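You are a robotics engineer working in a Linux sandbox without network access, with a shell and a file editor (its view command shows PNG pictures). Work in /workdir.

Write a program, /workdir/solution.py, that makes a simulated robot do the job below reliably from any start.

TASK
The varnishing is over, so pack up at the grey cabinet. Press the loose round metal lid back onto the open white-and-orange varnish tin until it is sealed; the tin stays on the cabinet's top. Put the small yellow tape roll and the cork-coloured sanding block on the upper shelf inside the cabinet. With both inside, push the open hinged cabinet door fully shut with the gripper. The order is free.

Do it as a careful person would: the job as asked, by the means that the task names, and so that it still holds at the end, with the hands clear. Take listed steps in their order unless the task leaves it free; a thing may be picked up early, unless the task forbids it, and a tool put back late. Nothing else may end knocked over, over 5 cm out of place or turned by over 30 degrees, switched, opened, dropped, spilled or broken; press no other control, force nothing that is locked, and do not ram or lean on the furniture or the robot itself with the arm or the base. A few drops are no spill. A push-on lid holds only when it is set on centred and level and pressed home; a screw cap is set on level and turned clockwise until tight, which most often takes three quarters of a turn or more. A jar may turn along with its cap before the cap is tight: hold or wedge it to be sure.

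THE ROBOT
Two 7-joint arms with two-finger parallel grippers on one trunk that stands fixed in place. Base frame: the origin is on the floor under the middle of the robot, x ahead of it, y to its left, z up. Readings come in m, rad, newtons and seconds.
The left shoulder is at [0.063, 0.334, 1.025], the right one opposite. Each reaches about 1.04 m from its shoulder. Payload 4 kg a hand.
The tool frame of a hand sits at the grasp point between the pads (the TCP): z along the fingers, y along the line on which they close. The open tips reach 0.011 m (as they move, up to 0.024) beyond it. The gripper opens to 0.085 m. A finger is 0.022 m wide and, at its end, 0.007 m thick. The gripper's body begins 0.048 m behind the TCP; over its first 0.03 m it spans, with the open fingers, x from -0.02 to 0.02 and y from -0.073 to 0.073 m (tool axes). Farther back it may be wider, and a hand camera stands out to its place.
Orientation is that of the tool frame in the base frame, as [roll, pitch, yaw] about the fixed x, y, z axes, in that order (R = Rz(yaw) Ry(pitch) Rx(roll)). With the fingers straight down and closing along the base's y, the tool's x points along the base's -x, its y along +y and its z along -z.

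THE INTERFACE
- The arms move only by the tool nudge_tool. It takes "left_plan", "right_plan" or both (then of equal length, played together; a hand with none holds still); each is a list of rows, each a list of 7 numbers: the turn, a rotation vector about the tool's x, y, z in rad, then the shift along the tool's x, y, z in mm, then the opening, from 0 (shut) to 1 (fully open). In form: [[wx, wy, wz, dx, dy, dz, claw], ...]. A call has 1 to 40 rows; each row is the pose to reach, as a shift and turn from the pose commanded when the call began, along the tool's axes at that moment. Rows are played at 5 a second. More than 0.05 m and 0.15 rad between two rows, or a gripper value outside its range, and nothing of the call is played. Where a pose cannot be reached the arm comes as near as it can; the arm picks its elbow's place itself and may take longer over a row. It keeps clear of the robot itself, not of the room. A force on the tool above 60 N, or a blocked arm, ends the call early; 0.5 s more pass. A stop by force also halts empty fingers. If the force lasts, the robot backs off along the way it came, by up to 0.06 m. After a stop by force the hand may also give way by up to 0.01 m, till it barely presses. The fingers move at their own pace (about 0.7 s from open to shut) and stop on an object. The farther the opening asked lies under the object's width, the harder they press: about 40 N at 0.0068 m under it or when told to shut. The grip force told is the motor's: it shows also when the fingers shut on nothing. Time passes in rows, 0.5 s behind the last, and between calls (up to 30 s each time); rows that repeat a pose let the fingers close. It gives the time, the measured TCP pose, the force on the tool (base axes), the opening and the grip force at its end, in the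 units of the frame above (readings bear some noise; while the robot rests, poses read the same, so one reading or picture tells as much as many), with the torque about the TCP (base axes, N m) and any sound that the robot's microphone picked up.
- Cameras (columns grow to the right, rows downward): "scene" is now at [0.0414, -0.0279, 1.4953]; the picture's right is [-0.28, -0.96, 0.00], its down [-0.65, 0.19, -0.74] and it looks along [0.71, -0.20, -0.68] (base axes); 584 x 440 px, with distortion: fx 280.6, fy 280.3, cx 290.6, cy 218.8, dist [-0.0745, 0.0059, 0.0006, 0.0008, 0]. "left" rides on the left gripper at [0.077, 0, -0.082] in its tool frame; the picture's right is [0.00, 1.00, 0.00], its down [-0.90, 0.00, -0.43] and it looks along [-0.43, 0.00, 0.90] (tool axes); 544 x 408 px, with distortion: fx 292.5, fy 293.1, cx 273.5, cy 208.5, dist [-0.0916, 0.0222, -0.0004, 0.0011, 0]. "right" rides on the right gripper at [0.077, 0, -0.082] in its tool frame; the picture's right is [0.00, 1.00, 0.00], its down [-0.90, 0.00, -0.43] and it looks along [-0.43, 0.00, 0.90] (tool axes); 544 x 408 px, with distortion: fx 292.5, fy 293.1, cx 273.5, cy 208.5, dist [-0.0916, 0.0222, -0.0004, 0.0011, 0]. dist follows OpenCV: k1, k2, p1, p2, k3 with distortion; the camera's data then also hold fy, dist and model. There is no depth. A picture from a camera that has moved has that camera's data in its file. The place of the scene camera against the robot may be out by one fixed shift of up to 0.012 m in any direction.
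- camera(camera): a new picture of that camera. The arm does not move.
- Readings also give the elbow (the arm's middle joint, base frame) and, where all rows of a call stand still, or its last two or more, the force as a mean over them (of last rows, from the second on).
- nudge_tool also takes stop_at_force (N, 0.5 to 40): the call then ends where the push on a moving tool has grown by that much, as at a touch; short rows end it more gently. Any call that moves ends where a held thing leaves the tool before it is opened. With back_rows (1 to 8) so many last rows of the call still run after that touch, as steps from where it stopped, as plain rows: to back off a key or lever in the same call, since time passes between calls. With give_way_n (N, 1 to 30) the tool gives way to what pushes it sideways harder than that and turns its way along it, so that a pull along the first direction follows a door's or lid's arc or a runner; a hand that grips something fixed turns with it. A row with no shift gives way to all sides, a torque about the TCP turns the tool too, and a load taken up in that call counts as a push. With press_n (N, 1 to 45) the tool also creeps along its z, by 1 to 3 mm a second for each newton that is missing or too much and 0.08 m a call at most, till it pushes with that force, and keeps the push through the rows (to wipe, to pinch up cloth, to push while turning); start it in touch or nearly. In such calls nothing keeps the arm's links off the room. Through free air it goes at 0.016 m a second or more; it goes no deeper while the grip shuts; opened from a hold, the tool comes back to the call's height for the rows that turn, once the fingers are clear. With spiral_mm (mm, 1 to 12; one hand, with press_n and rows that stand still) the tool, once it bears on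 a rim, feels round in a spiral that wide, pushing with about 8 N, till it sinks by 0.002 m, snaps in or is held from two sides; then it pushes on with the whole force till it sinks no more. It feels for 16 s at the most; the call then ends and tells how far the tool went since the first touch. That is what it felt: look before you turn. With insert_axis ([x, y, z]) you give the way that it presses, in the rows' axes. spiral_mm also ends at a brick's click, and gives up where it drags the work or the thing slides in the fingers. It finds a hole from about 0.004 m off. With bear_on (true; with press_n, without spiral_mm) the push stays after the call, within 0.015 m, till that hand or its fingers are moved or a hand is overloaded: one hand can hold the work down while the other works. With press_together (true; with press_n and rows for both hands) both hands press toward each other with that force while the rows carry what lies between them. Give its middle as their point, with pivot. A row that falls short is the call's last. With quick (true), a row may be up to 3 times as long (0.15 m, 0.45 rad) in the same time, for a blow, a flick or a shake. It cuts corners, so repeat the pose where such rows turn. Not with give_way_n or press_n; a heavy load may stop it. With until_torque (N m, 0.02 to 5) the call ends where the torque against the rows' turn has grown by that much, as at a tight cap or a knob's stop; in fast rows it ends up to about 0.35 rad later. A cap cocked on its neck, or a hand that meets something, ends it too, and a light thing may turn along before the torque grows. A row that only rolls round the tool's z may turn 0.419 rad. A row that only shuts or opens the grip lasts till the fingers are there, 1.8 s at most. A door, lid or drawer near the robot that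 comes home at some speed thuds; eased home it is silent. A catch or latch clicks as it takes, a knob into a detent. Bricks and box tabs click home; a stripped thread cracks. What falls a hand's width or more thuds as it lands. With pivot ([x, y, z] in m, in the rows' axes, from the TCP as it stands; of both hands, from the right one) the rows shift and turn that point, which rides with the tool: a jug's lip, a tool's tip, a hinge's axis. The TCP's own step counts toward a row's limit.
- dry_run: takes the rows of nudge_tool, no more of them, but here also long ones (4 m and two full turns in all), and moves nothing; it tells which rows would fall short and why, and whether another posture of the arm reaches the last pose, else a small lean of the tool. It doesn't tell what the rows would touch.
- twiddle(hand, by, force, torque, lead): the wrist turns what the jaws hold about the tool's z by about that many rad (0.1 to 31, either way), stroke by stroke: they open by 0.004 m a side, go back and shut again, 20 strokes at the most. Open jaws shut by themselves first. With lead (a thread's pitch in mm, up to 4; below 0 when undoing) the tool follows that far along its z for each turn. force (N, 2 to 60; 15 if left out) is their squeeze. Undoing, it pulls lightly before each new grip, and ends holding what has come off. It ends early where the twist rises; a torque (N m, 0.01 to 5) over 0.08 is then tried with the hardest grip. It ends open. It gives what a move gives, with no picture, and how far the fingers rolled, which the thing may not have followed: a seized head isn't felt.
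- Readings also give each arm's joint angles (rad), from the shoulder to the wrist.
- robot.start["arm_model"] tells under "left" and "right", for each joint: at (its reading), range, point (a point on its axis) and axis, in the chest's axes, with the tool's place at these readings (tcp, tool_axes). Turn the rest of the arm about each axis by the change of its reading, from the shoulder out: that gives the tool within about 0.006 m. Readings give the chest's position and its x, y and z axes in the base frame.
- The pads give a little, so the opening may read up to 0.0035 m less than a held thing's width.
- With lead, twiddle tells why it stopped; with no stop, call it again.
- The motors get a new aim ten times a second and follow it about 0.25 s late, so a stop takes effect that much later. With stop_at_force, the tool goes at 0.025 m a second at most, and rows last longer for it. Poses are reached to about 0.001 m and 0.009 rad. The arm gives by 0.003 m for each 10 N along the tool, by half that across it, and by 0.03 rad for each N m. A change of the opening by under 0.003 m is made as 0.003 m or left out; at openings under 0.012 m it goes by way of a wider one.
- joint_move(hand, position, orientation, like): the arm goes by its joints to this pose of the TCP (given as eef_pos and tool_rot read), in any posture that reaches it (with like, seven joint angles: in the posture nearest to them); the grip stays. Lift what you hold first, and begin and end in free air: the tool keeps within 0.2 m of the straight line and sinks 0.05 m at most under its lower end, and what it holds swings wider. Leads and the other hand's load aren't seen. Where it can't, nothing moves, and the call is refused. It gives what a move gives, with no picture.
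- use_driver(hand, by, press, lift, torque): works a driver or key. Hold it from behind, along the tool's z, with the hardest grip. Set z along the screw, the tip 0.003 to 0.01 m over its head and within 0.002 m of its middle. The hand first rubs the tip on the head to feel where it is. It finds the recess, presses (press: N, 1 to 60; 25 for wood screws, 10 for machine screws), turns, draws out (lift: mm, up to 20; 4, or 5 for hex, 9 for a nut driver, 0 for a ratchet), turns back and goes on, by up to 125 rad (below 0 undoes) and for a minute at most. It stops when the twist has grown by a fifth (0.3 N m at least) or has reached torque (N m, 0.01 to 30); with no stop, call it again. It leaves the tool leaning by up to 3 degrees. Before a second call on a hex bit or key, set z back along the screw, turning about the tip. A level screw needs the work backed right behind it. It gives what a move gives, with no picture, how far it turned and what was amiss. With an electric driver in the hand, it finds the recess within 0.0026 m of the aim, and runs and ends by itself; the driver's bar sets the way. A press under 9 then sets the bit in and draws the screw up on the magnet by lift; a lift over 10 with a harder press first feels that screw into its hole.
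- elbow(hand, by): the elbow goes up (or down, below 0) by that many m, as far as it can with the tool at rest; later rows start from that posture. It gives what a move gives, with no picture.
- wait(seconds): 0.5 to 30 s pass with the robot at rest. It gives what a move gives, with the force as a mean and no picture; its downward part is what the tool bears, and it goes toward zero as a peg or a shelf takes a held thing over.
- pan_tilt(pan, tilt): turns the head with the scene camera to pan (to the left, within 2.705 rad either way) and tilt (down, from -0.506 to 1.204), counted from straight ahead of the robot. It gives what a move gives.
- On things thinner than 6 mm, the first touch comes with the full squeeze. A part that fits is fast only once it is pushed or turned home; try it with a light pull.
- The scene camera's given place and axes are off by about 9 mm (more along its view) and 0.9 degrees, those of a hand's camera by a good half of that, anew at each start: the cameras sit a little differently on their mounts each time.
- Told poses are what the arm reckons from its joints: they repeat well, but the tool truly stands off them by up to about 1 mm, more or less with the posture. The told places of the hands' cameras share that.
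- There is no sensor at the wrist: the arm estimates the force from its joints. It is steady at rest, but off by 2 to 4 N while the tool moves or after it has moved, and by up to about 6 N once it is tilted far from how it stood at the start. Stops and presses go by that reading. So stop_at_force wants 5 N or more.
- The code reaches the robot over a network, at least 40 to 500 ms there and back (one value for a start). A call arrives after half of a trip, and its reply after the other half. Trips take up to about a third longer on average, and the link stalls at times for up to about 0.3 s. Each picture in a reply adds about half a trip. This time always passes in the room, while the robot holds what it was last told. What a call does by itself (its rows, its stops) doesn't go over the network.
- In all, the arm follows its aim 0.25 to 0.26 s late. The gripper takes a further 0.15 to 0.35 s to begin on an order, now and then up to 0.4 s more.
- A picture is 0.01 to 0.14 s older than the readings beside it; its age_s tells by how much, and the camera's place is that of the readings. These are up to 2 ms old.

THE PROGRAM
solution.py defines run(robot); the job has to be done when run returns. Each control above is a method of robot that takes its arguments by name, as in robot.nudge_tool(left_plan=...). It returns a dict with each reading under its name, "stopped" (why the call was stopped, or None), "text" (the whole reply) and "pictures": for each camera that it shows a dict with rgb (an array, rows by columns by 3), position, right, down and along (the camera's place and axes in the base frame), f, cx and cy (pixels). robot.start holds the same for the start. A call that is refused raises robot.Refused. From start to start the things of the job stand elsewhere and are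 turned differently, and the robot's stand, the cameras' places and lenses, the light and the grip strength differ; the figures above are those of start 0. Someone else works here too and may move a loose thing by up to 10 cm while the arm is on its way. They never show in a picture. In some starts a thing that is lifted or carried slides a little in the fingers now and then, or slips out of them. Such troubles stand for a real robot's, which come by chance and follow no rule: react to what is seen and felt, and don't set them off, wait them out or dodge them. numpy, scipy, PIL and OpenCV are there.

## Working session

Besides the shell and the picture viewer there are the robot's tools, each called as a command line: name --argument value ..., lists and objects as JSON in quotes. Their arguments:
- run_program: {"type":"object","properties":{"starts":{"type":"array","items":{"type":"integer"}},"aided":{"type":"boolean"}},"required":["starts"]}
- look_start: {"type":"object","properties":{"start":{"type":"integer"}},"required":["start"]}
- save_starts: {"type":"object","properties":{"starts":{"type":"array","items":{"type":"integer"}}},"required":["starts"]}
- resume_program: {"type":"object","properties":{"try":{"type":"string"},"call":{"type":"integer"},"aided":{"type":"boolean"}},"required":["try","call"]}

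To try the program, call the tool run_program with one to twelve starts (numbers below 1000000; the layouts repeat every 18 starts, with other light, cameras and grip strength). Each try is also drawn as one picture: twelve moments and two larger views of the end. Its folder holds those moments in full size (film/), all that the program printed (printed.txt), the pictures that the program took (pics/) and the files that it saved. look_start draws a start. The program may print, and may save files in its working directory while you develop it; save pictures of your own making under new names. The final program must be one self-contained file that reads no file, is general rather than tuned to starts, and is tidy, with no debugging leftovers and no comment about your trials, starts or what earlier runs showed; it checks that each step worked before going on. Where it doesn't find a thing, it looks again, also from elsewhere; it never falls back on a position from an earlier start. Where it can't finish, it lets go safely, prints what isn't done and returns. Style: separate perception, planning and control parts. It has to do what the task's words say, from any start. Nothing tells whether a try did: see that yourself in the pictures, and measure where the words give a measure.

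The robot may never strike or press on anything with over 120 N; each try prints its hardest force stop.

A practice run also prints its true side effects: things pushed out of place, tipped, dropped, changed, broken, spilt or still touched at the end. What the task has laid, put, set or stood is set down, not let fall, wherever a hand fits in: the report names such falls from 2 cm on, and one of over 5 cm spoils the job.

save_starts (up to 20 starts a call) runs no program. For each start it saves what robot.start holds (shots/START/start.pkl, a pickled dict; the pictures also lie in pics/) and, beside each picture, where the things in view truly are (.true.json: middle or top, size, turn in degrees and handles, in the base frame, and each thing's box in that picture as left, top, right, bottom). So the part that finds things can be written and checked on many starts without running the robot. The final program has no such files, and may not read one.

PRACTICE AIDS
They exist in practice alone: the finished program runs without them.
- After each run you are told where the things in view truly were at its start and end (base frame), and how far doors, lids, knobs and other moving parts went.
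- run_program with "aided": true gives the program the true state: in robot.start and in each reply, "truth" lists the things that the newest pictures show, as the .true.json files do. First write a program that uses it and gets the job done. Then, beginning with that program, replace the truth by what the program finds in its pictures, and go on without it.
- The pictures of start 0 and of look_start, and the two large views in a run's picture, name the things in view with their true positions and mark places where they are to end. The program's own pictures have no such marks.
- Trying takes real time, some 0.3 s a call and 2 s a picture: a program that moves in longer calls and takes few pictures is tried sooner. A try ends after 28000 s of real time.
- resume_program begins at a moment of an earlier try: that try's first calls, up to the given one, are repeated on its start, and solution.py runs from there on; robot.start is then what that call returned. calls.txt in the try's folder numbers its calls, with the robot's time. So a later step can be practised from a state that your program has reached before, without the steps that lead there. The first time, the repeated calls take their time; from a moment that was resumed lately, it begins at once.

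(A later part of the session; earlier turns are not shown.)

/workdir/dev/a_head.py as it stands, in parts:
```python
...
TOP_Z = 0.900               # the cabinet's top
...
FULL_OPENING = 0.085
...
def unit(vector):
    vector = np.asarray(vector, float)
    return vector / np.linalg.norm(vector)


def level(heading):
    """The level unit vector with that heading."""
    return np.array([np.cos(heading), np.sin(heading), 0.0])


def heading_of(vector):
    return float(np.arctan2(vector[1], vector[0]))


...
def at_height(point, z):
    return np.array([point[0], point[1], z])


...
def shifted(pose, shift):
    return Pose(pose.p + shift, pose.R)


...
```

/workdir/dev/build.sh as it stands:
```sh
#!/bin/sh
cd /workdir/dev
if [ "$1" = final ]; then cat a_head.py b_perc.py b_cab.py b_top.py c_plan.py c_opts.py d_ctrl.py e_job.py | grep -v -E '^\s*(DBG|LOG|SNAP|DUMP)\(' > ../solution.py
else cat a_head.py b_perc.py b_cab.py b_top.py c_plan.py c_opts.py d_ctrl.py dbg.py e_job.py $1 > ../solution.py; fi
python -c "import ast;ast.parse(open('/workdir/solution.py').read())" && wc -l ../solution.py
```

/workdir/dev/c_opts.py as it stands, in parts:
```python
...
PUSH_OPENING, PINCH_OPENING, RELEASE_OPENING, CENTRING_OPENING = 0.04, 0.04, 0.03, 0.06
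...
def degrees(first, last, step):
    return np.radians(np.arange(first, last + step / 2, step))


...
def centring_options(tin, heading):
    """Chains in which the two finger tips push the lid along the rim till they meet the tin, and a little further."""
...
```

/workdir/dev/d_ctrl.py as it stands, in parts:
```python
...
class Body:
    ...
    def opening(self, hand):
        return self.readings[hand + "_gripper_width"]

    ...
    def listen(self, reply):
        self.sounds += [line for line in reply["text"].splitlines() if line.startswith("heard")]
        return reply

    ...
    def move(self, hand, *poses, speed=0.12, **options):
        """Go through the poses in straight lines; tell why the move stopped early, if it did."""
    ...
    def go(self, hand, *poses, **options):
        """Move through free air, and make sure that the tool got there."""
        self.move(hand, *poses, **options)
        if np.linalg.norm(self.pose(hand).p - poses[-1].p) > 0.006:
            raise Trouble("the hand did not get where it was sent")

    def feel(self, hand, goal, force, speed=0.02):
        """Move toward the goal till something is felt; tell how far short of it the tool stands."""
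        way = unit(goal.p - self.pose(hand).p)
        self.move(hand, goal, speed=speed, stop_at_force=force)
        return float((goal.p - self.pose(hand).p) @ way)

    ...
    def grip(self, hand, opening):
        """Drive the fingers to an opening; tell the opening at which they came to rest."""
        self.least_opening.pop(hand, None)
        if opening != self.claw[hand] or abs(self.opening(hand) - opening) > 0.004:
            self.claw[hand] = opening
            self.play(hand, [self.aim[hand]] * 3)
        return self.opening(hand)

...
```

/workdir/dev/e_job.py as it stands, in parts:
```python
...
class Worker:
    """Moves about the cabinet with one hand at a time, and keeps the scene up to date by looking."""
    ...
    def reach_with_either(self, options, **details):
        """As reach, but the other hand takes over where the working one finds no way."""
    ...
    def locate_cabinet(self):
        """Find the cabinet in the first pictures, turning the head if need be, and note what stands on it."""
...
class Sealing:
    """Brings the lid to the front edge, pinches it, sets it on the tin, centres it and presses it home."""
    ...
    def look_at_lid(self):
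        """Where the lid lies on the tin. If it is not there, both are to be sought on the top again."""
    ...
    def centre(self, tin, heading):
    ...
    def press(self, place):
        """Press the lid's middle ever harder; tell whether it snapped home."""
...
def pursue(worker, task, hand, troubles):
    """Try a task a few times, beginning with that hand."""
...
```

```bash
cd /workdir/runs; grep -v '^   \.' 027_start39/log.txt | cut -c1-220; ls 027_start39/pics
```

```text
cabinet [ 0.5993 -0.3492  0.    ] [ 0.2594 98.952 ] 0.24150735
start tin(0.730 -0.436 66 s0.94 d19) lid(0.960 -0.317 167 s0.85 d53) tape(0.935 -0.310 164 s0.79 d52) block(0.680 -0.084 -172 s0.90 d19)
===== the lid pressed onto the tin right 0
plan 108 165 0.5 None [ 0.1605 -0.5536  0.7069  1.8666  0.3517  1.7057  2.6115] inf
plan 104 13 1.84 None [ 0.139   0.5868  0.2939  0.8827 -0.2321  1.0833  0.121 ] inf
plan 104 15 2.64 None [ 0.0344  0.5835  0.0583  0.876  -0.052   1.0722  0.0339] inf
plan 106 59 1.44 None [ 0.1949  0.5211  0.3639  0.9528 -0.2636  1.0888  0.1458] inf
calibration 5 [ 0.002  -0.0005  0.0049  0.0018 -0.0062  0.0051] 0.43375428716746
plan 264 318 0.48 None [ 0.3679 -0.2887  0.6227  2.0987  0.4126  0.7042 -0.4064] inf
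cabinet [ 0.5999 -0.347   0.    ] [ -0.3164 100.473 ] 0.3650061
study None None tin(0.730 -0.436 66 s0.94 d19) lid(0.960 -0.317 167 s0.85 d53) tape(0.932 -0.305 -166 s0.90 d3) block(0.680 -0.084 -172 s0.90 d19)
study None None tin(0.730 -0.436 66 s0.94 d19) lid(0.960 -0.317 167 s0.85 d53) tape(0.931 -0.305 126 s0.94 d3) block(0.680 -0.084 -172 s0.90 d19)
study None None tin(0.730 -0.436 66 s0.94 d19) lid(0.960 -0.317 167 s0.85 d53) tape(0.931 -0.305 126 s0.94 d3) block(0.680 -0.084 -172 s0.90 d19)
study None None tin(0.730 -0.436 66 s0.94 d19) lid(0.960 -0.317 167 s0.85 d53) tape(0.931 -0.305 126 s0.94 d3) block(0.680 -0.084 -172 s0.90 d19)
study None None tin(0.730 -0.436 66 s0.94 d19) lid(0.960 -0.317 167 s0.85 d53) tape(0.931 -0.305 126 s0.94 d3) block(0.680 -0.084 -172 s0.90 d19)
study None None tin(0.730 -0.436 66 s0.94 d19) lid(0.960 -0.317 167 s0.85 d53) tape(0.931 -0.305 126 s0.94 d3) block(0.680 -0.084 -172 s0.90 d19)
plan 264 400 0.18 None [ 0.356   0.2996  0.7178  1.4836 -0.3632  0.839   0.289 ] inf
study tin (array([ 0.7326, -0.4326,  0.9   ]), np.float64(0.91), np.float64(0.0019)) tin(0.733 -0.433 46 s0.91 d2) lid(0.960 -0.317 167 s0.85 d53) tape(0.931 -0.305 126 s0.94 d3) block(0.680 -0.084 -172 s0.90 d19)
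plan 259 427 0.18 None [ 0.1988  0.9225  0.5882  0.7451 -0.6012  0.9689  0.2511] inf
study lid None tin(0.733 -0.433 46 s0.91 d2) lid(0.960 -0.317 167 s0.85 d53) tape(0.931 -0.306 89 s0.89 d2) block(0.680 -0.084 -172 s0.90 d19)
plan 258 434 0.04 None [-0.3354  0.9195 -0.1145  0.7563 -0.5989  1.0215  1.1105] inf
study lid None tin(0.733 -0.433 46 s0.91 d2) lid(0.960 -0.317 167 s0.85 d53) tape(0.931 -0.306 89 s0.89 d2) block(0.680 -0.084 -172 s0.90 d19)
plan 255 404 0.26 None [ 0.7189  0.9976  1.1631  0.8459 -0.4498  1.0164 -0.6397] inf
study lid None tin(0.733 -0.433 46 s0.91 d2) tape(0.931 -0.306 89 s0.89 d2) block(0.680 -0.084 -172 s0.90 d19) lid(0.961 -0.317 68 s0.78 d53)
plan 190 347 0.18 None [ 0.4449  0.2776  0.6389  1.5445 -0.3223  0.7785  0.2669] inf
study lid None tin(0.733 -0.433 46 s0.91 d2) tape(0.931 -0.306 89 s0.89 d2) block(0.684 -0.080 -172 s0.98 d9)
plan 261 373 0.18 None [ 0.6114  0.3346  0.5054  1.4504 -0.2989  0.7988  0.2362] inf
study lid (array([ 0.6628, -0.1993,  0.9   ]), np.float64(0.96), np.float64(0.0026)) tin(0.733 -0.433 46 s0.91 d2) tape(0.931 -0.306 89 s0.89 d2) block(0.684 -0.082 -172 s0.94 d3) lid(0.663 -0.199 45 s0.96 d3)
plan 264 304 0.56 None [ 0.0953 -0.1672 -0.0801  2.1767 -0.1263  0.3488  0.1428] inf
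study lid None tin(0.733 -0.433 46 s0.91 d2) tape(0.931 -0.306 89 s0.89 d2) block(0.684 -0.082 -172 s0.94 d3) lid(0.663 -0.199 45 s0.96 d3)
TROUBLE Traceback (most recent call last):
  File "solution.py", line 2048, in pursue
    task.run()
    ~~~~~~~~^^
  File "solution.py", line 1682, in run
    self.bring_to_edge()
    ~~~~~~~~~~~~~~~~~~^^
  File "solution.py", line 1691, in bring_to_edge
    lid = worker.find("lid")
  File "solution.py", line 1553, in find
    raise NotFound(f"the {name} was not found")
<run_path>.NotFound: the lid was not found

DUMP 1 
000_left.json
000_left.png
000_right.json
000_right.png
000_scene.json
000_scene.png
006_right.json
006_right.png
008_right.json
008_right.png
011_right.json
011_right.png
013_right.json
013_right.png
016_right.json
016_right.png
019_right.json
019_right.png
021_right.json
021_right.png
024_right.json
024_right.png
026_right.json
026_right.png
029_right.json
029_right.png
032_right.json
032_right.png
034_right.json
034_right.png
037_right.json
037_right.png
039_right.json
039_right.png
042_right.json
042_right.png
044_right.json
044_right.png
047_right.json
047_right.png
049_right.json
049_right.png
053_right.json
053_right.png
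054_scene.json
054_scene.png
059_right.json
059_right.png
060_scene.json
060_scene.png
062_right.json
062_right.png
065_right.json
065_right.png
067_right.json
067_right.png
```

```bash
cd /workdir/dev; cat > x2.py <<'EOF'

def _exp(self):
    global CENTRING_SHOVE
    w=self.worker; scene=w.scene; rb=self.body.robot
    def truth():
        r=rb.camera(camera=w.hand); self.body.listen(r)
        t={x['name'][:3]:x for x in r['truth'] if x['name'] in('lid','wood varnish tin')}
        if len(t)<2: return None
        return (1000*(np.array(t['lid']['centre'])-t['woo']['centre']))[:2].round().tolist(), t['lid']['foot_top_z'], t['lid']['yaw'], t['woo']['centre'][:2], t['woo']['yaw'], len(self.body.sounds)
    lid=self.look_at_lid(); tin=scene.on_top['tin']; heading=heading_of(tin.place-lid)
    for further in (-0.005,-0.004,-0.003,-0.002,-0.001,0.0,0.002):
        CENTRING_SHOVE=further
        self.centre(tin,heading)
        lid=self.look_at_lid(); before=truth()
        ok=self.press(lid)
        print('further',further,before,'->',truth(),ok)
        if ok: break
    self.body.listen(rb.wait(seconds=3)); print('waited',truth())
    CENTRING_SHOVE=0.004; self.centre(tin,heading); lid=self.look_at_lid(); print('centred',truth())
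    self.sounds_before=len(self.body.sounds)
    ok=self.press(lid); print('again',truth(),ok)
Sealing.centre_and_press=_exp
def run(robot):
    worker=Worker(robot); worker.locate_cabinet()
    pursue(worker,Sealing(worker),'right',(Trouble,robot.Refused))
EOF
./build.sh x2.py
```

```text
2102 ../solution.py
```

run_program --starts '[56,60,59,63]' --aided true

```text
start 56: the program ran to its end; ended at 330 s after 145 calls; force stops 0; side effects: none; picture: runs/028_start56/film.png
truly, at the start (base frame, m): wood varnish tin middle [0.653, 0.077, 0.958], turned 8.0 degrees; insulating tape middle [0.57, 0.219, 0.909], turned 132.0 degrees; top grey cabinet shelf top [0.626, 0.272, 0.482], turned -45.0 degrees; sanding block middle [0.398, 0.34, 0.915], turned -43.0 degrees; right grey cabinet door middle [0.598, -0.28, 0.47], turned to 100.0 degrees (shut 0.0, open 105.0); lid middle [0.44, 0.211, 0.902], turned -45.0 degrees; dustpan middle [0.539, 0.48, 0.932], turned -45.0 degrees
truly, at the end (base frame, m): wood varnish tin middle [0.657, 0.079, 0.958], turned 7.0 degrees; insulating tape middle [0.57, 0.219, 0.909], turned 132.0 degrees; sanding block middle [0.398, 0.34, 0.915], turned -43.0 degrees; right grey cabinet door middle [0.598, -0.28, 0.47], turned to 100.0 degrees (shut 0.0, open 105.0); lid middle [0.653, 0.077, 1.019], turned -57.0 degrees; ear defenders middle [0.8, 0.204, 0.941], turned 35.0 degrees; dustpan middle [0.539, 0.48, 0.932], turned -45.0 degrees
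truly, parts that move: right grey cabinet door turns from 0 (shut) to 105 (open) degrees: 100 at the start, 100 to 100 on the way, 100 at the end; left grey cabinet door turns from 0 (shut) to 105 (open) degrees: 0 at the start, 0 to 0 on the way, 0 at the end
further -0.005 ([-6.0, -3.0], [1.017, 1.02], -56.0, [0.653, 0.077], 8.0, 0) -> ([-6.0, -3.0], [1.017, 1.02], -56.0, [0.653, 0.077], 8.0, 0) False
further -0.004 ([-5.0, -2.0], [1.017, 1.02], -56.0, [0.653, 0.077], 8.0, 0) -> ([-5.0, -2.0], [1.017, 1.02], -56.0, [0.653, 0.077], 8.0, 0) False
further -0.003 ([-5.0, -1.0], [1.017, 1.02], -56.0, [0.653, 0.077], 8.0, 0) -> ([-5.0, -1.0], [1.017, 1.02], -56.0, [0.653, 0.077], 8.0, 1) True
waited ([-5.0, -1.0], [1.017, 1.02], -56.0, [0.653, 0.077], 8.0, 1)
centred ([-4.0, -2.0], [1.017, 1.02], -57.0, [0.657, 0.079], 7.0, 1)
again ([-4.0, -2.0], [1.017, 1.02], -57.0, [0.657, 0.079], 7.0, 1) False

start 60: the program ran to its end; ended at 302 s after 126 calls; force stops 0; side effects: none; picture: runs/028_start60/film.png
truly, at the start (base frame, m): wood varnish tin middle [0.781, -0.01, 0.958], turned -7.0 degrees; insulating tape middle [0.803, 0.153, 0.909], turned 176.0 degrees; top grey cabinet shelf top [0.885, 0.0, 0.482], turned -90.0 degrees; sanding block middle [0.768, 0.325, 0.915], turned 34.0 degrees; right grey cabinet door middle [0.475, -0.371, 0.47], turned to 100.0 degrees (shut 0.0, open 105.0)
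truly, at the end (base frame, m): wood varnish tin middle [0.784, -0.01, 0.958], turned -7.0 degrees; insulating tape middle [0.803, 0.153, 0.909], turned 176.0 degrees; top grey cabinet shelf top [0.885, 0.0, 0.482], turned -90.0 degrees; sanding block middle [0.768, 0.325, 0.915], turned 34.0 degrees; right grey cabinet door middle [0.475, -0.371, 0.47], turned to 100.0 degrees (shut 0.0, open 105.0); lid middle [0.782, -0.011, 1.019], turned -103.0 degrees; ear defenders middle [0.96, -0.131, 0.941], turned -10.0 degrees; dustpan middle [0.97, 0.249, 0.932], turned -90.0 degrees
truly, parts that move: right grey cabinet door turns from 0 (shut) to 105 (open) degrees: 100 at the start, 100 to 100 on the way, 100 at the end; left grey cabinet door turns from 0 (shut) to 105 (open) degrees: 0 at the start, 0 to 0 on the way, 0 at the end
further -0.005 ([-7.0, -3.0], [1.017, 1.02], -103.0, [0.781, -0.01], -7.0, 0) -> ([-4.0, -2.0], [1.017, 1.02], -103.0, [0.781, -0.01], -7.0, 0) False
further -0.004 ([-4.0, -2.0], [1.017, 1.02], -103.0, [0.781, -0.01], -7.0, 0) -> ([-2.0, -1.0], [1.017, 1.02], -103.0, [0.782, -0.01], -7.0, 1) True
waited ([-2.0, -1.0], [1.017, 1.02], -103.0, [0.782, -0.01], -7.0, 1)
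centred ([-2.0, -1.0], [1.017, 1.02], -103.0, [0.784, -0.01], -7.0, 1)
again ([-2.0, -1.0], [1.017, 1.02], -103.0, [0.784, -0.01], -7.0, 1) False

start 59: the program ran to its end; ended at 259 s after 104 calls; force stops 0; side effects: none; picture: runs/028_start59/film.png
truly, at the start (base frame, m): wood varnish tin middle [0.739, 0.018, 0.958], turned 160.0 degrees; insulating tape middle [0.566, 0.194, 0.909], turned 39.0 degrees; top grey cabinet shelf top [0.626, 0.272, 0.482], turned -45.0 degrees; sanding block middle [0.391, 0.383, 0.915], turned -34.0 degrees; right grey cabinet door middle [0.598, -0.28, 0.47], turned to 100.0 degrees (shut 0.0, open 105.0); lid middle [0.431, 0.22, 0.902], turned -45.0 degrees
truly, at the end (base frame, m): wood varnish tin middle [0.743, 0.019, 0.958], turned 159.0 degrees; insulating tape middle [0.566, 0.194, 0.909], turned 39.0 degrees; sanding block middle [0.391, 0.383, 0.915], turned -34.0 degrees; right grey cabinet door middle [0.598, -0.28, 0.47], turned to 100.0 degrees (shut 0.0, open 105.0); lid middle [0.74, 0.018, 1.019], turned -63.0 degrees; ear defenders middle [0.791, 0.213, 0.941], turned 35.0 degrees
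truly, parts that move: right grey cabinet door turns from 0 (shut) to 105 (open) degrees: 100 at the start, 100 to 100 on the way, 100 at the end; left grey cabinet door turns from 0 (shut) to 105 (open) degrees: 0 at the start, 0 to 0 on the way, 0 at the end
further -0.005 ([-5.0, -1.0], [1.017, 1.02], -63.0, [0.739, 0.018], 160.0, 0) -> ([-3.0, -2.0], [1.017, 1.02], -63.0, [0.739, 0.018], 160.0, 1) True
waited ([-3.0, -2.0], [1.017, 1.02], -63.0, [0.739, 0.018], 160.0, 1)
centred ([-3.0, -1.0], [1.017, 1.02], -63.0, [0.743, 0.019], 159.0, 1)
again ([-3.0, -1.0], [1.017, 1.02], -63.0, [0.743, 0.019], 159.0, 1) False

start 63: the program ran to its end; ended at 208 s after 92 calls; force stops 0; side effects: none; picture: runs/028_start63/film.png
truly, at the start (base frame, m): wood varnish tin middle [0.803, 0.001, 0.958], turned -82.0 degrees; insulating tape middle [0.713, 0.095, 0.909], turned -165.0 degrees; top grey cabinet shelf top [0.697, 0.343, 0.482], turned -45.0 degrees; sanding block middle [0.407, 0.474, 0.915], turned -49.0 degrees; right grey cabinet door middle [0.668, -0.209, 0.47], turned to 100.0 degrees (shut 0.0, open 105.0); lid middle [0.542, 0.25, 0.902], turned -45.0 degrees; dustpan middle [0.641, 0.519, 0.932], turned -45.0 degrees
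truly, at the end (base frame, m): wood varnish tin middle [0.81, 0.004, 0.958], turned -83.0 degrees; insulating tape middle [0.713, 0.095, 0.909], turned -165.0 degrees; sanding block middle [0.407, 0.474, 0.915], turned -49.0 degrees; right grey cabinet door middle [0.668, -0.209, 0.47], turned to 100.0 degrees (shut 0.0, open 105.0); lid middle [0.806, 0.005, 1.019], turned -77.0 degrees; ear defenders middle [0.902, 0.243, 0.941], turned 35.0 degrees
truly, parts that move: right grey cabinet door turns from 0 (shut) to 105 (open) degrees: 100 at the start, 100 to 100 on the way, 100 at the end
further -0.005 ([-7.0, 0.0], [1.017, 1.02], -76.0, [0.803, 0.001], -82.0, 0) -> ([-4.0, 1.0], [1.017, 1.02], -76.0, [0.805, 0.002], -82.0, 1) True
waited ([-4.0, 1.0], [1.017, 1.02], -76.0, [0.805, 0.002], -82.0, 1)
centred ([-4.0, 0.0], [1.017, 1.02], -77.0, [0.808, 0.003], -83.0, 1)
again ([-4.0, 1.0], [1.017, 1.02], -77.0, [0.81, 0.004], -83.0, 1) False
```

```bash
cd /workdir/dev; cat > x2.py <<'EOF'

def _exp(self):
    global CENTRING_SHOVE
    w=self.worker; scene=w.scene; rb=self.body.robot; body=self.body
    def truth():
        r=rb.camera(camera=w.hand); self.body.listen(r)
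        t={x['name'][:3]:x for x in r['truth'] if x['name'] in('lid','wood varnish tin')}
        if len(t)<2: return None
        truth.tin=np.array(t['woo']['centre'])
        return (1000*(np.array(t['lid']['centre'])-t['woo']['centre']))[:2].round().tolist(), t['woo']['centre'][:2], t['woo']['tilt'], t['lid']['foot_top_z']
    lid=self.look_at_lid(); tin=scene.on_top['tin']; heading=heading_of(tin.place-lid)
    print('set',truth(),'heading',round(np.degrees(heading)))
    side=1 if int(truth.tin[0]*1000)%2 else -1
    tin=tin._replace(place=at_height(truth.tin,TOP_Z)+side*0.004*level(heading+np.pi/2))
    CENTRING_SHOVE=0.0
    _, start, end = w.reach_with_either(centring_options(tin, heading), opening=CENTRING_OPENING, touch=("tin",)).poses
    hand=w.hand; way=unit(end.p-start.p)
    body.grip(hand, CENTRING_OPENING); body.go(hand, start)
    for s in (0.0,0.004,0.007,0.010,0.013):
        body.feel(hand, shifted(end,way*s), 10); print('shove',s,truth(),body.readings[hand+'_contact_force'],body.opening(hand))
    body.move(hand, start, speed=0.06); print('back',truth())
    body.grip(hand, FULL_OPENING)
    lid=self.look_at_lid()
    ok=self.press(lid); print('pressed',truth(),ok)
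Sealing.centre_and_press=_exp
def run(robot):
    worker=Worker(robot); worker.locate_cabinet()
    pursue(worker,Sealing(worker),'right',(Trouble,robot.Refused))
EOF
./build.sh x2.py
```

```text
2105 ../solution.py
```

run_program --starts '[56,60,59,63,54,57]' --aided true

```text
start 56: the program ran to its end; ended at 193 s after 87 calls; force stops 0; side effects: none; picture: runs/029_start56/film.png
truly, at the start (base frame, m): wood varnish tin middle [0.653, 0.077, 0.958], turned 8.0 degrees; insulating tape middle [0.57, 0.219, 0.909], turned 132.0 degrees; top grey cabinet shelf top [0.626, 0.272, 0.482], turned -45.0 degrees; sanding block middle [0.398, 0.34, 0.915], turned -43.0 degrees; right grey cabinet door middle [0.598, -0.28, 0.47], turned to 100.0 degrees (shut 0.0, open 105.0); lid middle [0.44, 0.211, 0.902], turned -45.0 degrees; dustpan middle [0.539, 0.48, 0.932], turned -45.0 degrees
truly, at the end (base frame, m): wood varnish tin middle [0.661, 0.085, 0.958], turned 10.0 degrees; insulating tape middle [0.57, 0.219, 0.909], turned 132.0 degrees; sanding block middle [0.398, 0.34, 0.915], turned -43.0 degrees; right grey cabinet door middle [0.598, -0.28, 0.47], turned to 100.0 degrees (shut 0.0, open 105.0); lid middle [0.661, 0.086, 1.019], turned -56.0 degrees; ear defenders middle [0.8, 0.204, 0.941], turned 35.0 degrees; dustpan middle [0.539, 0.48, 0.932], turned -45.0 degrees
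truly, parts that move: right grey cabinet door turns from 0 (shut) to 105 (open) degrees: 100 at the start, 100 to 100 on the way, 100 at the end; left grey cabinet door turns from 0 (shut) to 105 (open) degrees: 0 at the start, 0 to 0 on the way, 0 at the end
set ([-18.0, -10.0], [0.653, 0.077], 0, [1.017, 1.02]) heading 27
shove 0.0 ([-3.0, 2.0], [0.653, 0.077], 0, [1.017, 1.02]) [-0.3, -2.3, 0.6] 0.0609
shove 0.004 ([-2.0, 2.0], [0.655, 0.079], 0, [1.017, 1.021]) [-2.3, -3.0, 1.3] 0.0609
shove 0.007 ([0.0, 1.0], [0.656, 0.081], 0, [1.017, 1.02]) [-2.3, -2.4, 1.9] 0.0609
shove 0.01 ([1.0, 1.0], [0.658, 0.083], 0, [1.017, 1.021]) [-2.3, -3.9, 2.3] 0.0609
shove 0.013 ([1.0, 1.0], [0.661, 0.085], 0, [1.017, 1.02]) [-3.0, -2.3, 1.0] 0.0609
back ([1.0, 1.0], [0.661, 0.085], 0, [1.017, 1.02])
pressed ([0.0, 1.0], [0.661, 0.085], 0, [1.017, 1.02]) True

start 60: the program ran to its end; ended at 208 s after 92 calls; force stops 0; side effects: none; picture: runs/029_start60/film.png
truly, at the start (base frame, m): wood varnish tin middle [0.781, -0.01, 0.958], turned -7.0 degrees; insulating tape middle [0.803, 0.153, 0.909], turned 176.0 degrees; top grey cabinet shelf top [0.885, 0.0, 0.482], turned -90.0 degrees; sanding block middle [0.768, 0.325, 0.915], turned 34.0 degrees; right grey cabinet door middle [0.475, -0.371, 0.47], turned to 100.0 degrees (shut 0.0, open 105.0)
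truly, at the end (base frame, m): wood varnish tin middle [0.793, -0.008, 0.958], turned -4.0 degrees; insulating tape middle [0.803, 0.153, 0.909], turned 176.0 degrees; top grey cabinet shelf top [0.885, 0.0, 0.482], turned -90.0 degrees; sanding block middle [0.768, 0.325, 0.915], turned 34.0 degrees; right grey cabinet door middle [0.475, -0.371, 0.47], turned to 100.0 degrees (shut 0.0, open 105.0); lid middle [0.793, -0.008, 1.019], turned -95.0 degrees; ear defenders middle [0.96, -0.131, 0.941], turned -10.0 degrees; dustpan middle [0.97, 0.249, 0.932], turned -90.0 degrees
truly, parts that move: right grey cabinet door turns from 0 (shut) to 105 (open) degrees: 100 at the start, 100 to 100 on the way, 100 at the end; left grey cabinet door turns from 0 (shut) to 105 (open) degrees: 0 at the start, 0 to 0 on the way, 0 at the end
set ([-21.0, 3.0], [0.781, -0.01], 0, [1.017, 1.02]) heading -8
shove 0.0 ([-1.0, 4.0], [0.782, -0.01], 0, [1.017, 1.02]) [-3.5, -2.4, 2.0] 0.0601
shove 0.004 ([-1.0, 3.0], [0.785, -0.01], 0, [1.017, 1.02]) [-3.4, -2.3, 2.3] 0.0601
shove 0.007 ([0.0, 2.0], [0.787, -0.009], 0, [1.017, 1.021]) [-3.9, -2.3, 3.1] 0.0605
shove 0.01 ([1.0, 1.0], [0.79, -0.008], 0, [1.017, 1.021]) [-4.4, -2.4, 3.2] 0.0605
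shove 0.013 ([1.0, 1.0], [0.792, -0.008], 0, [1.017, 1.02]) [-4.3, -1.5, 2.5] 0.0605
back ([1.0, 1.0], [0.792, -0.008], 0, [1.017, 1.02])
pressed ([0.0, 0.0], [0.793, -0.008], 0, [1.018, 1.021]) True

start 59: the program ran to its end; ended at 176 s after 76 calls; force stops 0; side effects: none; picture: runs/029_start59/film.png
truly, at the start (base frame, m): wood varnish tin middle [0.739, 0.018, 0.958], turned 160.0 degrees; insulating tape middle [0.566, 0.194, 0.909], turned 39.0 degrees; top grey cabinet shelf top [0.626, 0.272, 0.482], turned -45.0 degrees; sanding block middle [0.391, 0.383, 0.915], turned -34.0 degrees; right grey cabinet door middle [0.598, -0.28, 0.47], turned to 100.0 degrees (shut 0.0, open 105.0); lid middle [0.431, 0.22, 0.902], turned -45.0 degrees
truly, at the end (base frame, m): wood varnish tin middle [0.751, 0.024, 0.958], turned 164.0 degrees; insulating tape middle [0.566, 0.194, 0.909], turned 39.0 degrees; sanding block middle [0.391, 0.383, 0.915], turned -34.0 degrees; right grey cabinet door middle [0.598, -0.28, 0.47], turned to 100.0 degrees (shut 0.0, open 105.0); lid middle [0.75, 0.025, 1.019], turned -62.0 degrees; ear defenders middle [0.791, 0.213, 0.941], turned 35.0 degrees
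truly, parts that move: right grey cabinet door turns from 0 (shut) to 105 (open) degrees: 100 at the start, 100 to 100 on the way, 100 at the end; left grey cabinet door turns from 0 (shut) to 105 (open) degrees: 0 at the start, 0 to 0 on the way, 0 at the end
set ([-21.0, -6.0], [0.739, 0.018], 0, [1.017, 1.02]) heading 16
shove 0.0 ([-3.0, 3.0], [0.741, 0.018], 0, [1.017, 1.021]) [-3.2, -1.0, 0.9] 0.0605
shove 0.004 ([-3.0, 3.0], [0.744, 0.02], 0, [1.017, 1.02]) [-3.5, -2.0, 1.3] 0.0605
shove 0.007 ([-2.0, 2.0], [0.746, 0.021], 0, [1.017, 1.02]) [-2.9, -1.5, 2.0] 0.0605
shove 0.01 ([-1.0, 2.0], [0.748, 0.022], 0, [1.017, 1.02]) [-3.0, -2.0, 0.6] 0.0605
shove 0.013 ([-1.0, 1.0], [0.751, 0.024], 0, [1.017, 1.02]) [-3.5, -3.2, 0.7] 0.0605
back ([-1.0, 1.0], [0.751, 0.024], 0, [1.017, 1.02])
pressed ([-1.0, 1.0], [0.751, 0.024], 0, [1.017, 1.02]) True

start 63: the program ran to its end; ended at 158 s after 74 calls; force stops 0; side effects: none; picture: runs/029_start63/film.png
truly, at the start (base frame, m): wood varnish tin middle [0.803, 0.001, 0.958], turned -82.0 degrees; insulating tape middle [0.713, 0.095, 0.909], turned -165.0 degrees; top grey cabinet shelf top [0.697, 0.343, 0.482], turned -45.0 degrees; sanding block middle [0.407, 0.474, 0.915], turned -49.0 degrees; right grey cabinet door middle [0.668, -0.209, 0.47], turned to 100.0 degrees (shut 0.0, open 105.0); lid middle [0.542, 0.25, 0.902], turned -45.0 degrees; dustpan middle [0.641, 0.519, 0.932], turned -45.0 degrees
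truly, at the end (base frame, m): wood varnish tin middle [0.815, 0.008, 0.958], turned -79.0 degrees; insulating tape middle [0.713, 0.095, 0.909], turned -165.0 degrees; sanding block middle [0.407, 0.474, 0.915], turned -49.0 degrees; right grey cabinet door middle [0.668, -0.209, 0.47], turned to 100.0 degrees (shut 0.0, open 105.0); lid middle [0.815, 0.008, 1.019], turned -74.0 degrees; ear defenders middle [0.902, 0.243, 0.941], turned 35.0 degrees
truly, parts that move: right grey cabinet door turns from 0 (shut) to 105 (open) degrees: 100 at the start, 100 to 100 on the way, 100 at the end
set ([-21.0, -4.0], [0.803, 0.001], 0, [1.017, 1.02]) heading 12
shove 0.0 ([-2.0, 3.0], [0.803, 0.001], 0, [1.017, 1.02]) [-0.5, 0.5, 4.2] 0.0605
shove 0.004 ([-1.0, 2.0], [0.806, 0.003], 0, [1.017, 1.02]) [-1.7, -1.4, 4.8] 0.0605
shove 0.007 ([-1.0, 1.0], [0.808, 0.004], 0, [1.017, 1.02]) [-2.9, -1.8, 4.8] 0.0608
shove 0.01 ([-1.0, 1.0], [0.811, 0.005], 0, [1.017, 1.02]) [-2.2, -1.6, 4.9] 0.0608
shove 0.013 ([1.0, 0.0], [0.813, 0.007], 0, [1.017, 1.021]) [-1.6, -0.6, 4.8] 0.0605
back ([1.0, 0.0], [0.813, 0.007], 0, [1.017, 1.02])
pressed ([0.0, 0.0], [0.815, 0.008], 0, [1.018, 1.021]) True

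start 54: the program ran to its end; ended at 197 s after 81 calls; force stops 0; side effects: none; picture: runs/029_start54/film.png
truly, at the start (base frame, m): wood varnish tin middle [0.726, -0.083, 0.958], turned -153.0 degrees; insulating tape middle [0.921, -0.055, 0.909], turned 48.0 degrees; top grey cabinet shelf top [0.885, 0.0, 0.482], turned -90.0 degrees; sanding block middle [0.725, 0.286, 0.915], turned -143.0 degrees; right grey cabinet door middle [0.475, -0.371, 0.47], turned to 100.0 degrees (shut 0.0, open 105.0); lid middle [0.71, 0.041, 0.902], turned -90.0 degrees
truly, at the end (base frame, m): wood varnish tin middle [0.737, -0.088, 0.958], turned -156.0 degrees; insulating tape middle [0.921, -0.055, 0.909], turned 48.0 degrees; top grey cabinet shelf top [0.885, 0.0, 0.482], turned -90.0 degrees; sanding block middle [0.725, 0.286, 0.915], turned -143.0 degrees; right grey cabinet door middle [0.475, -0.371, 0.47], turned to 100.0 degrees (shut 0.0, open 105.0); lid middle [0.737, -0.088, 1.019], turned -95.0 degrees; ear defenders middle [0.96, -0.219, 0.941], turned -10.0 degrees; dustpan middle [0.97, 0.161, 0.932], turned -90.0 degrees
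truly, parts that move: right grey cabinet door turns from 0 (shut) to 105 (open) degrees: 100 at the start, 100 to 100 on the way, 100 at the end
set ([-21.0, 2.0], [0.726, -0.085], 0, [1.017, 1.02]) heading 0
shove 0.0 ([-2.0, -3.0], [0.727, -0.085], 0, [1.017, 1.02]) [-1.4, -1.9, -1.1] 0.0605
shove 0.004 ([0.0, -2.0], [0.729, -0.085], 0, [1.017, 1.021]) [-2.8, -1.6, -0.2] 0.0607
shove 0.007 ([0.0, -1.0], [0.732, -0.087], 0, [1.017, 1.02]) [-2.9, -1.6, -0.1] 0.0607
shove 0.01 ([1.0, 0.0], [0.735, -0.088], 0, [1.017, 1.02]) [-3.3, -1.2, 0.1] 0.0607
shove 0.013 ([1.0, 0.0], [0.737, -0.088], 0, [1.017, 1.02]) [-1.9, -1.7, -0.8] 0.0607
back ([1.0, 0.0], [0.737, -0.088], 0, [1.017, 1.02])
pressed ([0.0, 0.0], [0.737, -0.088], 0, [1.018, 1.021]) True

start 57: the program ran to its end; ended at 168 s after 77 calls; force stops 0; side effects: none; picture: runs/029_start57/film.png
truly, at the start (base frame, m): wood varnish tin middle [0.73, -0.431, 0.958], turned -126.0 degrees; insulating tape middle [0.929, -0.306, 0.909], turned 1.0 degrees; top grey cabinet shelf top [0.835, -0.35, 0.482], turned -90.0 degrees; sanding block middle [0.682, -0.083, 0.915], turned -172.0 degrees; right grey cabinet door middle [0.425, -0.721, 0.47], turned to 100.0 degrees (shut 0.0, open 105.0); lid middle [0.66, -0.201, 0.902], turned -90.0 degrees
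truly, at the end (base frame, m): wood varnish tin middle [0.736, -0.442, 0.958], turned -130.0 degrees; insulating tape middle [0.929, -0.306, 0.909], turned 1.0 degrees; sanding block middle [0.682, -0.083, 0.915], turned -172.0 degrees; right grey cabinet door middle [0.425, -0.721, 0.47], turned to 100.0 degrees (shut 0.0, open 105.0); lid middle [0.736, -0.442, 1.019], turned -116.0 degrees; ear defenders middle [0.91, -0.461, 0.941], turned -10.0 degrees; dustpan middle [0.92, -0.081, 0.932], turned -90.0 degrees
truly, parts that move: right grey cabinet door turns from 0 (shut) to 105 (open) degrees: 100 at the start, 100 to 100 on the way, 100 at the end; left grey cabinet door turns from 0 (shut) to 105 (open) degrees: 0 at the start, 0 to 0 on the way, 0 at the end
set ([-14.0, 15.0], [0.73, -0.431], 0, [1.017, 1.02]) heading -46
shove 0.0 ([-3.0, -1.0], [0.73, -0.432], 0, [1.017, 1.021]) [-3.0, 2.1, 3.3] 0.0605
shove 0.004 ([-3.0, 0.0], [0.732, -0.436], 0, [1.017, 1.02]) [-4.4, 2.3, 3.6] 0.0605
shove 0.007 ([-3.0, -1.0], [0.734, -0.438], 0, [1.017, 1.02]) [-3.6, 1.8, 4.4] 0.0605
shove 0.01 ([-1.0, -1.0], [0.735, -0.44], 0, [1.017, 1.021]) [-3.3, 1.0, 1.6] 0.0605
shove 0.013 ([-1.0, -1.0], [0.736, -0.442], 0, [1.017, 1.021]) [-2.7, 0.9, 3.2] 0.0605
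back ([-1.0, -1.0], [0.736, -0.442], 0, [1.017, 1.02])
pressed ([0.0, 0.0], [0.736, -0.442], 0, [1.018, 1.021]) True
```

```bash
cd /workdir/runs; for s in 56 59 60 63 54 57; do echo == $s; grep -E '(go|press|feel|rise)<press<' 029_start$s/log.txt | cut -c1-190 | tail -16; done; for s in 56 60 59 63; do echo == 028 $s; grep -E -B3 'heard: snap' 028_start$s/log.txt | cut -c1-170; done
```

```text
== 56
   . l 184.6 go<press<_exp [0.6672 0.085  1.0584] err [0.5 0.4 0.3] 0.004 F [1.0, -1.1, 0.4] w 0.0 16.2 
   . l 186.8 feel<press<_exp [0.6664 0.0845 1.0462] err [-0.3 -0.1  8.1] 0.005 F [-2.1, -0.2, 1.7] w 0.0 11.0 heard: snap | stopped in row 8 (left hand): force; 
   . l 189.8 press<press<_exp<run [0.6661 0.0846 1.0457] err [-0.3  0.1 -0.5] 0.016 F [-6.2, 2.2, 25.7] w 0.0 10.7 
   . l 191.2 rise<press<_exp [0.6665 0.0853 1.109 ] err [  0.1   0.8 -22.2] 0.005 F [1.2, -4.3, -0.2] w 0.0 16.1 
== 59
   . r 165.7 go<press<_exp [0.7465 0.0241 1.0587] err [ 0.2 -0.2 -0.1] 0.003 F [-1.0, -1.6, -1.1] w 0.0 20.0 
   . r 168.4 feel<press<_exp [0.7461 0.0247 1.0463] err [-0.2  0.4  7.5] 0.008 F [-2.0, -1.3, 0.3] w 0.0 21.0 heard: snap | stopped in row 9 (right hand): force; 
   . r 171.5 press<press<_exp<run [0.7457 0.0243 1.0458] err [-0.4 -0.4 -0.5] 0.026 F [-6.9, -3.6, 26.4] w 0.0 21.0 
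   . r 173.2 rise<press<_exp [0.7482 0.0255 1.1002] err [  2.5   1.2 -30.6] 0.033 F [-0.8, 0.0, -1.2] w 0.0 19.5 
== 60
   . r 198.4 go<press<_exp [ 0.7844 -0.0124  1.0585] err [0.4 0.5 0.5] 0.004 F [-1.6, -0.2, 1.5] w 0.0 19.4 
   . r 201.2 feel<press<_exp [ 0.7842 -0.0126  1.0449] err [0.2 0.3 6.9] 0.01 F [-1.4, -0.3, 1.9] w 0.0 14.9 stopped in row 9 (right hand): force; 
   . r 204.2 press<press<_exp<run [ 0.7831 -0.0129  1.0447] err [-1.1 -0.3 -0.2] 0.024 F [-7.9, -3.5, 26.2] w 0.0 13.3 heard: snap
   . r 205.6 rise<press<_exp [ 0.7841 -0.0116  1.1015] err [ -0.1   1.  -28.4] 0.012 F [-1.1, 0.1, 0.1] w 0.0 18.4 
== 63
   . r 148.7 go<press<_exp [0.8061 0.0043 1.0584] err [ 0.1 -0.4  0.4] 0.005 F [0.1, 0.1, 3.3] w 0.0 28.7 
   . r 151.3 feel<press<_exp [0.8057 0.0041 1.0458] err [-0.3 -0.6  7.8] 0.008 F [-0.3, 1.5, 3.7] w 0.0 29.0 stopped in row 9 (right hand): force; 
   . r 154.3 press<press<_exp<run [0.8061 0.0041 1.0455] err [ 0.4  0.  -0.3] 0.03 F [-7.0, -3.6, 25.9] w 0.0 27.0 heard: snap
   . r 155.8 rise<press<_exp [0.808  0.0062 1.0995] err [  1.9   2.1 -31. ] 0.039 F [0.8, 0.6, 1.7] w 0.0 28.0 
== 54
   . r 185.6 go<press<_exp [ 0.7391 -0.0883  1.059 ] err [-0.3 -0.6  0.2] 0.003 F [-0.5, 0.2, 0.5] w 0.0 21.4 
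   . r 188.4 feel<press<_exp [ 0.739  -0.0877  1.0467] err [-0.4  0.   7.9] 0.007 F [-1.1, -0.3, 0.2] w 0.0 19.4 stopped in row 9 (right hand): force; 
   . r 191.7 press<press<_exp<run [ 0.7377 -0.0875  1.0466] err [-1.3  0.2 -0.1] 0.014 F [-7.2, -2.4, 26.4] w 0.0 20.4 heard: snap
   . r 193.6 rise<press<_exp [ 0.7401 -0.088   1.1061] err [  1.1  -0.3 -25.6] 0.01 F [0.4, -1.1, -1.4] w 0.0 21.6 
== 57
   . r 158.1 go<press<_exp [ 0.7311 -0.4424  1.0588] err [-0.2 -0.5 -0. ] 0.004 F [-0.8, 1.8, 2.5] w 0.0 18.8 
   . r 160.6 feel<press<_exp [ 0.7313 -0.4415  1.0461] err [-0.   0.4  7.3] 0.004 F [-0.9, 0.1, 3.4] w 0.0 15.4 stopped in row 9 (right hand): force; 
   . r 163.8 press<press<_exp<run [ 0.7311 -0.4406  1.0457] err [-0.2  0.9 -0.4] 0.024 F [-5.3, 4.0, 26.0] w 0.0 15.5 heard: snap
   . r 165.6 rise<press<_exp [ 0.7308 -0.4423  1.11  ] err [ -0.5  -0.8 -21.1] 0.0 F [-0.3, 1.1, 2.1] w 0.0 19.1 
== 028 56
   . l 272.2 press<press<_exp<run [0.6491 0.0755 1.0467] err [-0.3  0.3 -0.5] 0.019 F [-3.3, 2.2, 27.1] w 0.0 11.8 
   . l 275.1 press<press<_exp<run [0.649  0.0754 1.0467] err [-0.4  0.2 -0.5] 0.026 F [-4.2, 3.7, 35.8] w 0.0 10.9 
   . l 278.1 press<press<_exp<run [0.649  0.0753 1.0466] err [ 0.  -0.1 -0.1] 0.005 F [-5.3, 4.9, 43.4] w 0.0 10.9 
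   . l 279.4 rise<press<_exp [0.6506 0.0748 1.0995] err [  1.6  -0.6 -32.2] 0.026 F [1.3, -1.2, -0.1] w 0.0 16.6 heard: snap
== 028 60
   . r 242.0 press<press<_exp<run [ 0.7687 -0.0172  1.0449] err [-0.5 -0.1 -0.8] 0.029 F [-6.7, -2.8, 25.5] w 0.0 13.3 
   . r 245.5 press<press<_exp<run [ 0.7687 -0.0173  1.0453] err [ 0.  -0.1  0.4] 0.015 F [-1.7, -1.1, 3.2] w 0.0 13.0 stopped in row 12 (right hand): the arm was blocked;
   . r 249.0 press<press<_exp<run [ 0.7702 -0.0176  1.0447] err [ 1.5 -0.3 -0.6] 0.057 F [-2.3, -1.3, 2.8] w 0.0 12.7 stopped in row 12 (right hand): the arm was blocked;
   . r 250.5 rise<press<_exp [ 0.7708 -0.0179  1.1281] err [ 0.6 -0.3 -1.6] 0.003 F [-1.2, -0.8, 0.4] w 0.0 17.9 heard: snap
== 028 59
   . l 196.4 press<press<_exp<run [0.7261 0.0202 1.0447] err [-0.5 -0.4 -0.9] 0.031 F [-6.4, 4.8, 25.9] w 0.0 21.0 
   . l 199.6 press<press<_exp<run [0.726  0.0201 1.0446] err [-0.1 -0.1 -0.1] 0.013 F [-8.4, 6.7, 35.0] w 0.0 20.7 
   . l 203.2 press<press<_exp<run [0.7272 0.0205 1.0452] err [1.1 0.3 0.5] 0.025 F [-0.8, 0.8, 2.1] w 0.0 21.0 stopped in row 12 (left hand): the arm was blocked; the com
   . l 204.7 rise<press<_exp [0.7272 0.0205 1.1284] err [ 0.   0.  -1.8] 0.004 F [-0.7, 0.4, 0.5] w 0.0 23.2 heard: snap
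== 028 63
   . r 148.6 press<press<_exp<run [ 0.7874 -0.0019  1.045 ] err [-0.1  0.  -0.8] 0.034 F [-6.8, -2.8, 25.7] w 0.0 26.8 
   . r 152.1 press<press<_exp<run [ 0.7878 -0.0019  1.0455] err [0.4 0.  0.5] 0.014 F [-1.6, 0.5, 4.4] w 0.0 26.8 stopped in row 12 (right hand): the arm was blocked; the
   . r 155.7 press<press<_exp<run [ 0.7897 -0.001   1.0449] err [ 1.9  0.9 -0.6] 0.064 F [-0.2, 0.5, 4.5] w 0.0 27.1 stopped in row 12 (right hand): the arm was blocked; 
   . r 157.2 rise<press<_exp [ 0.7903 -0.0005  1.1276] err [ 0.6  0.5 -2.3] 0.001 F [-0.1, 0.3, 2.3] w 0.0 29.8 heard: snap
```

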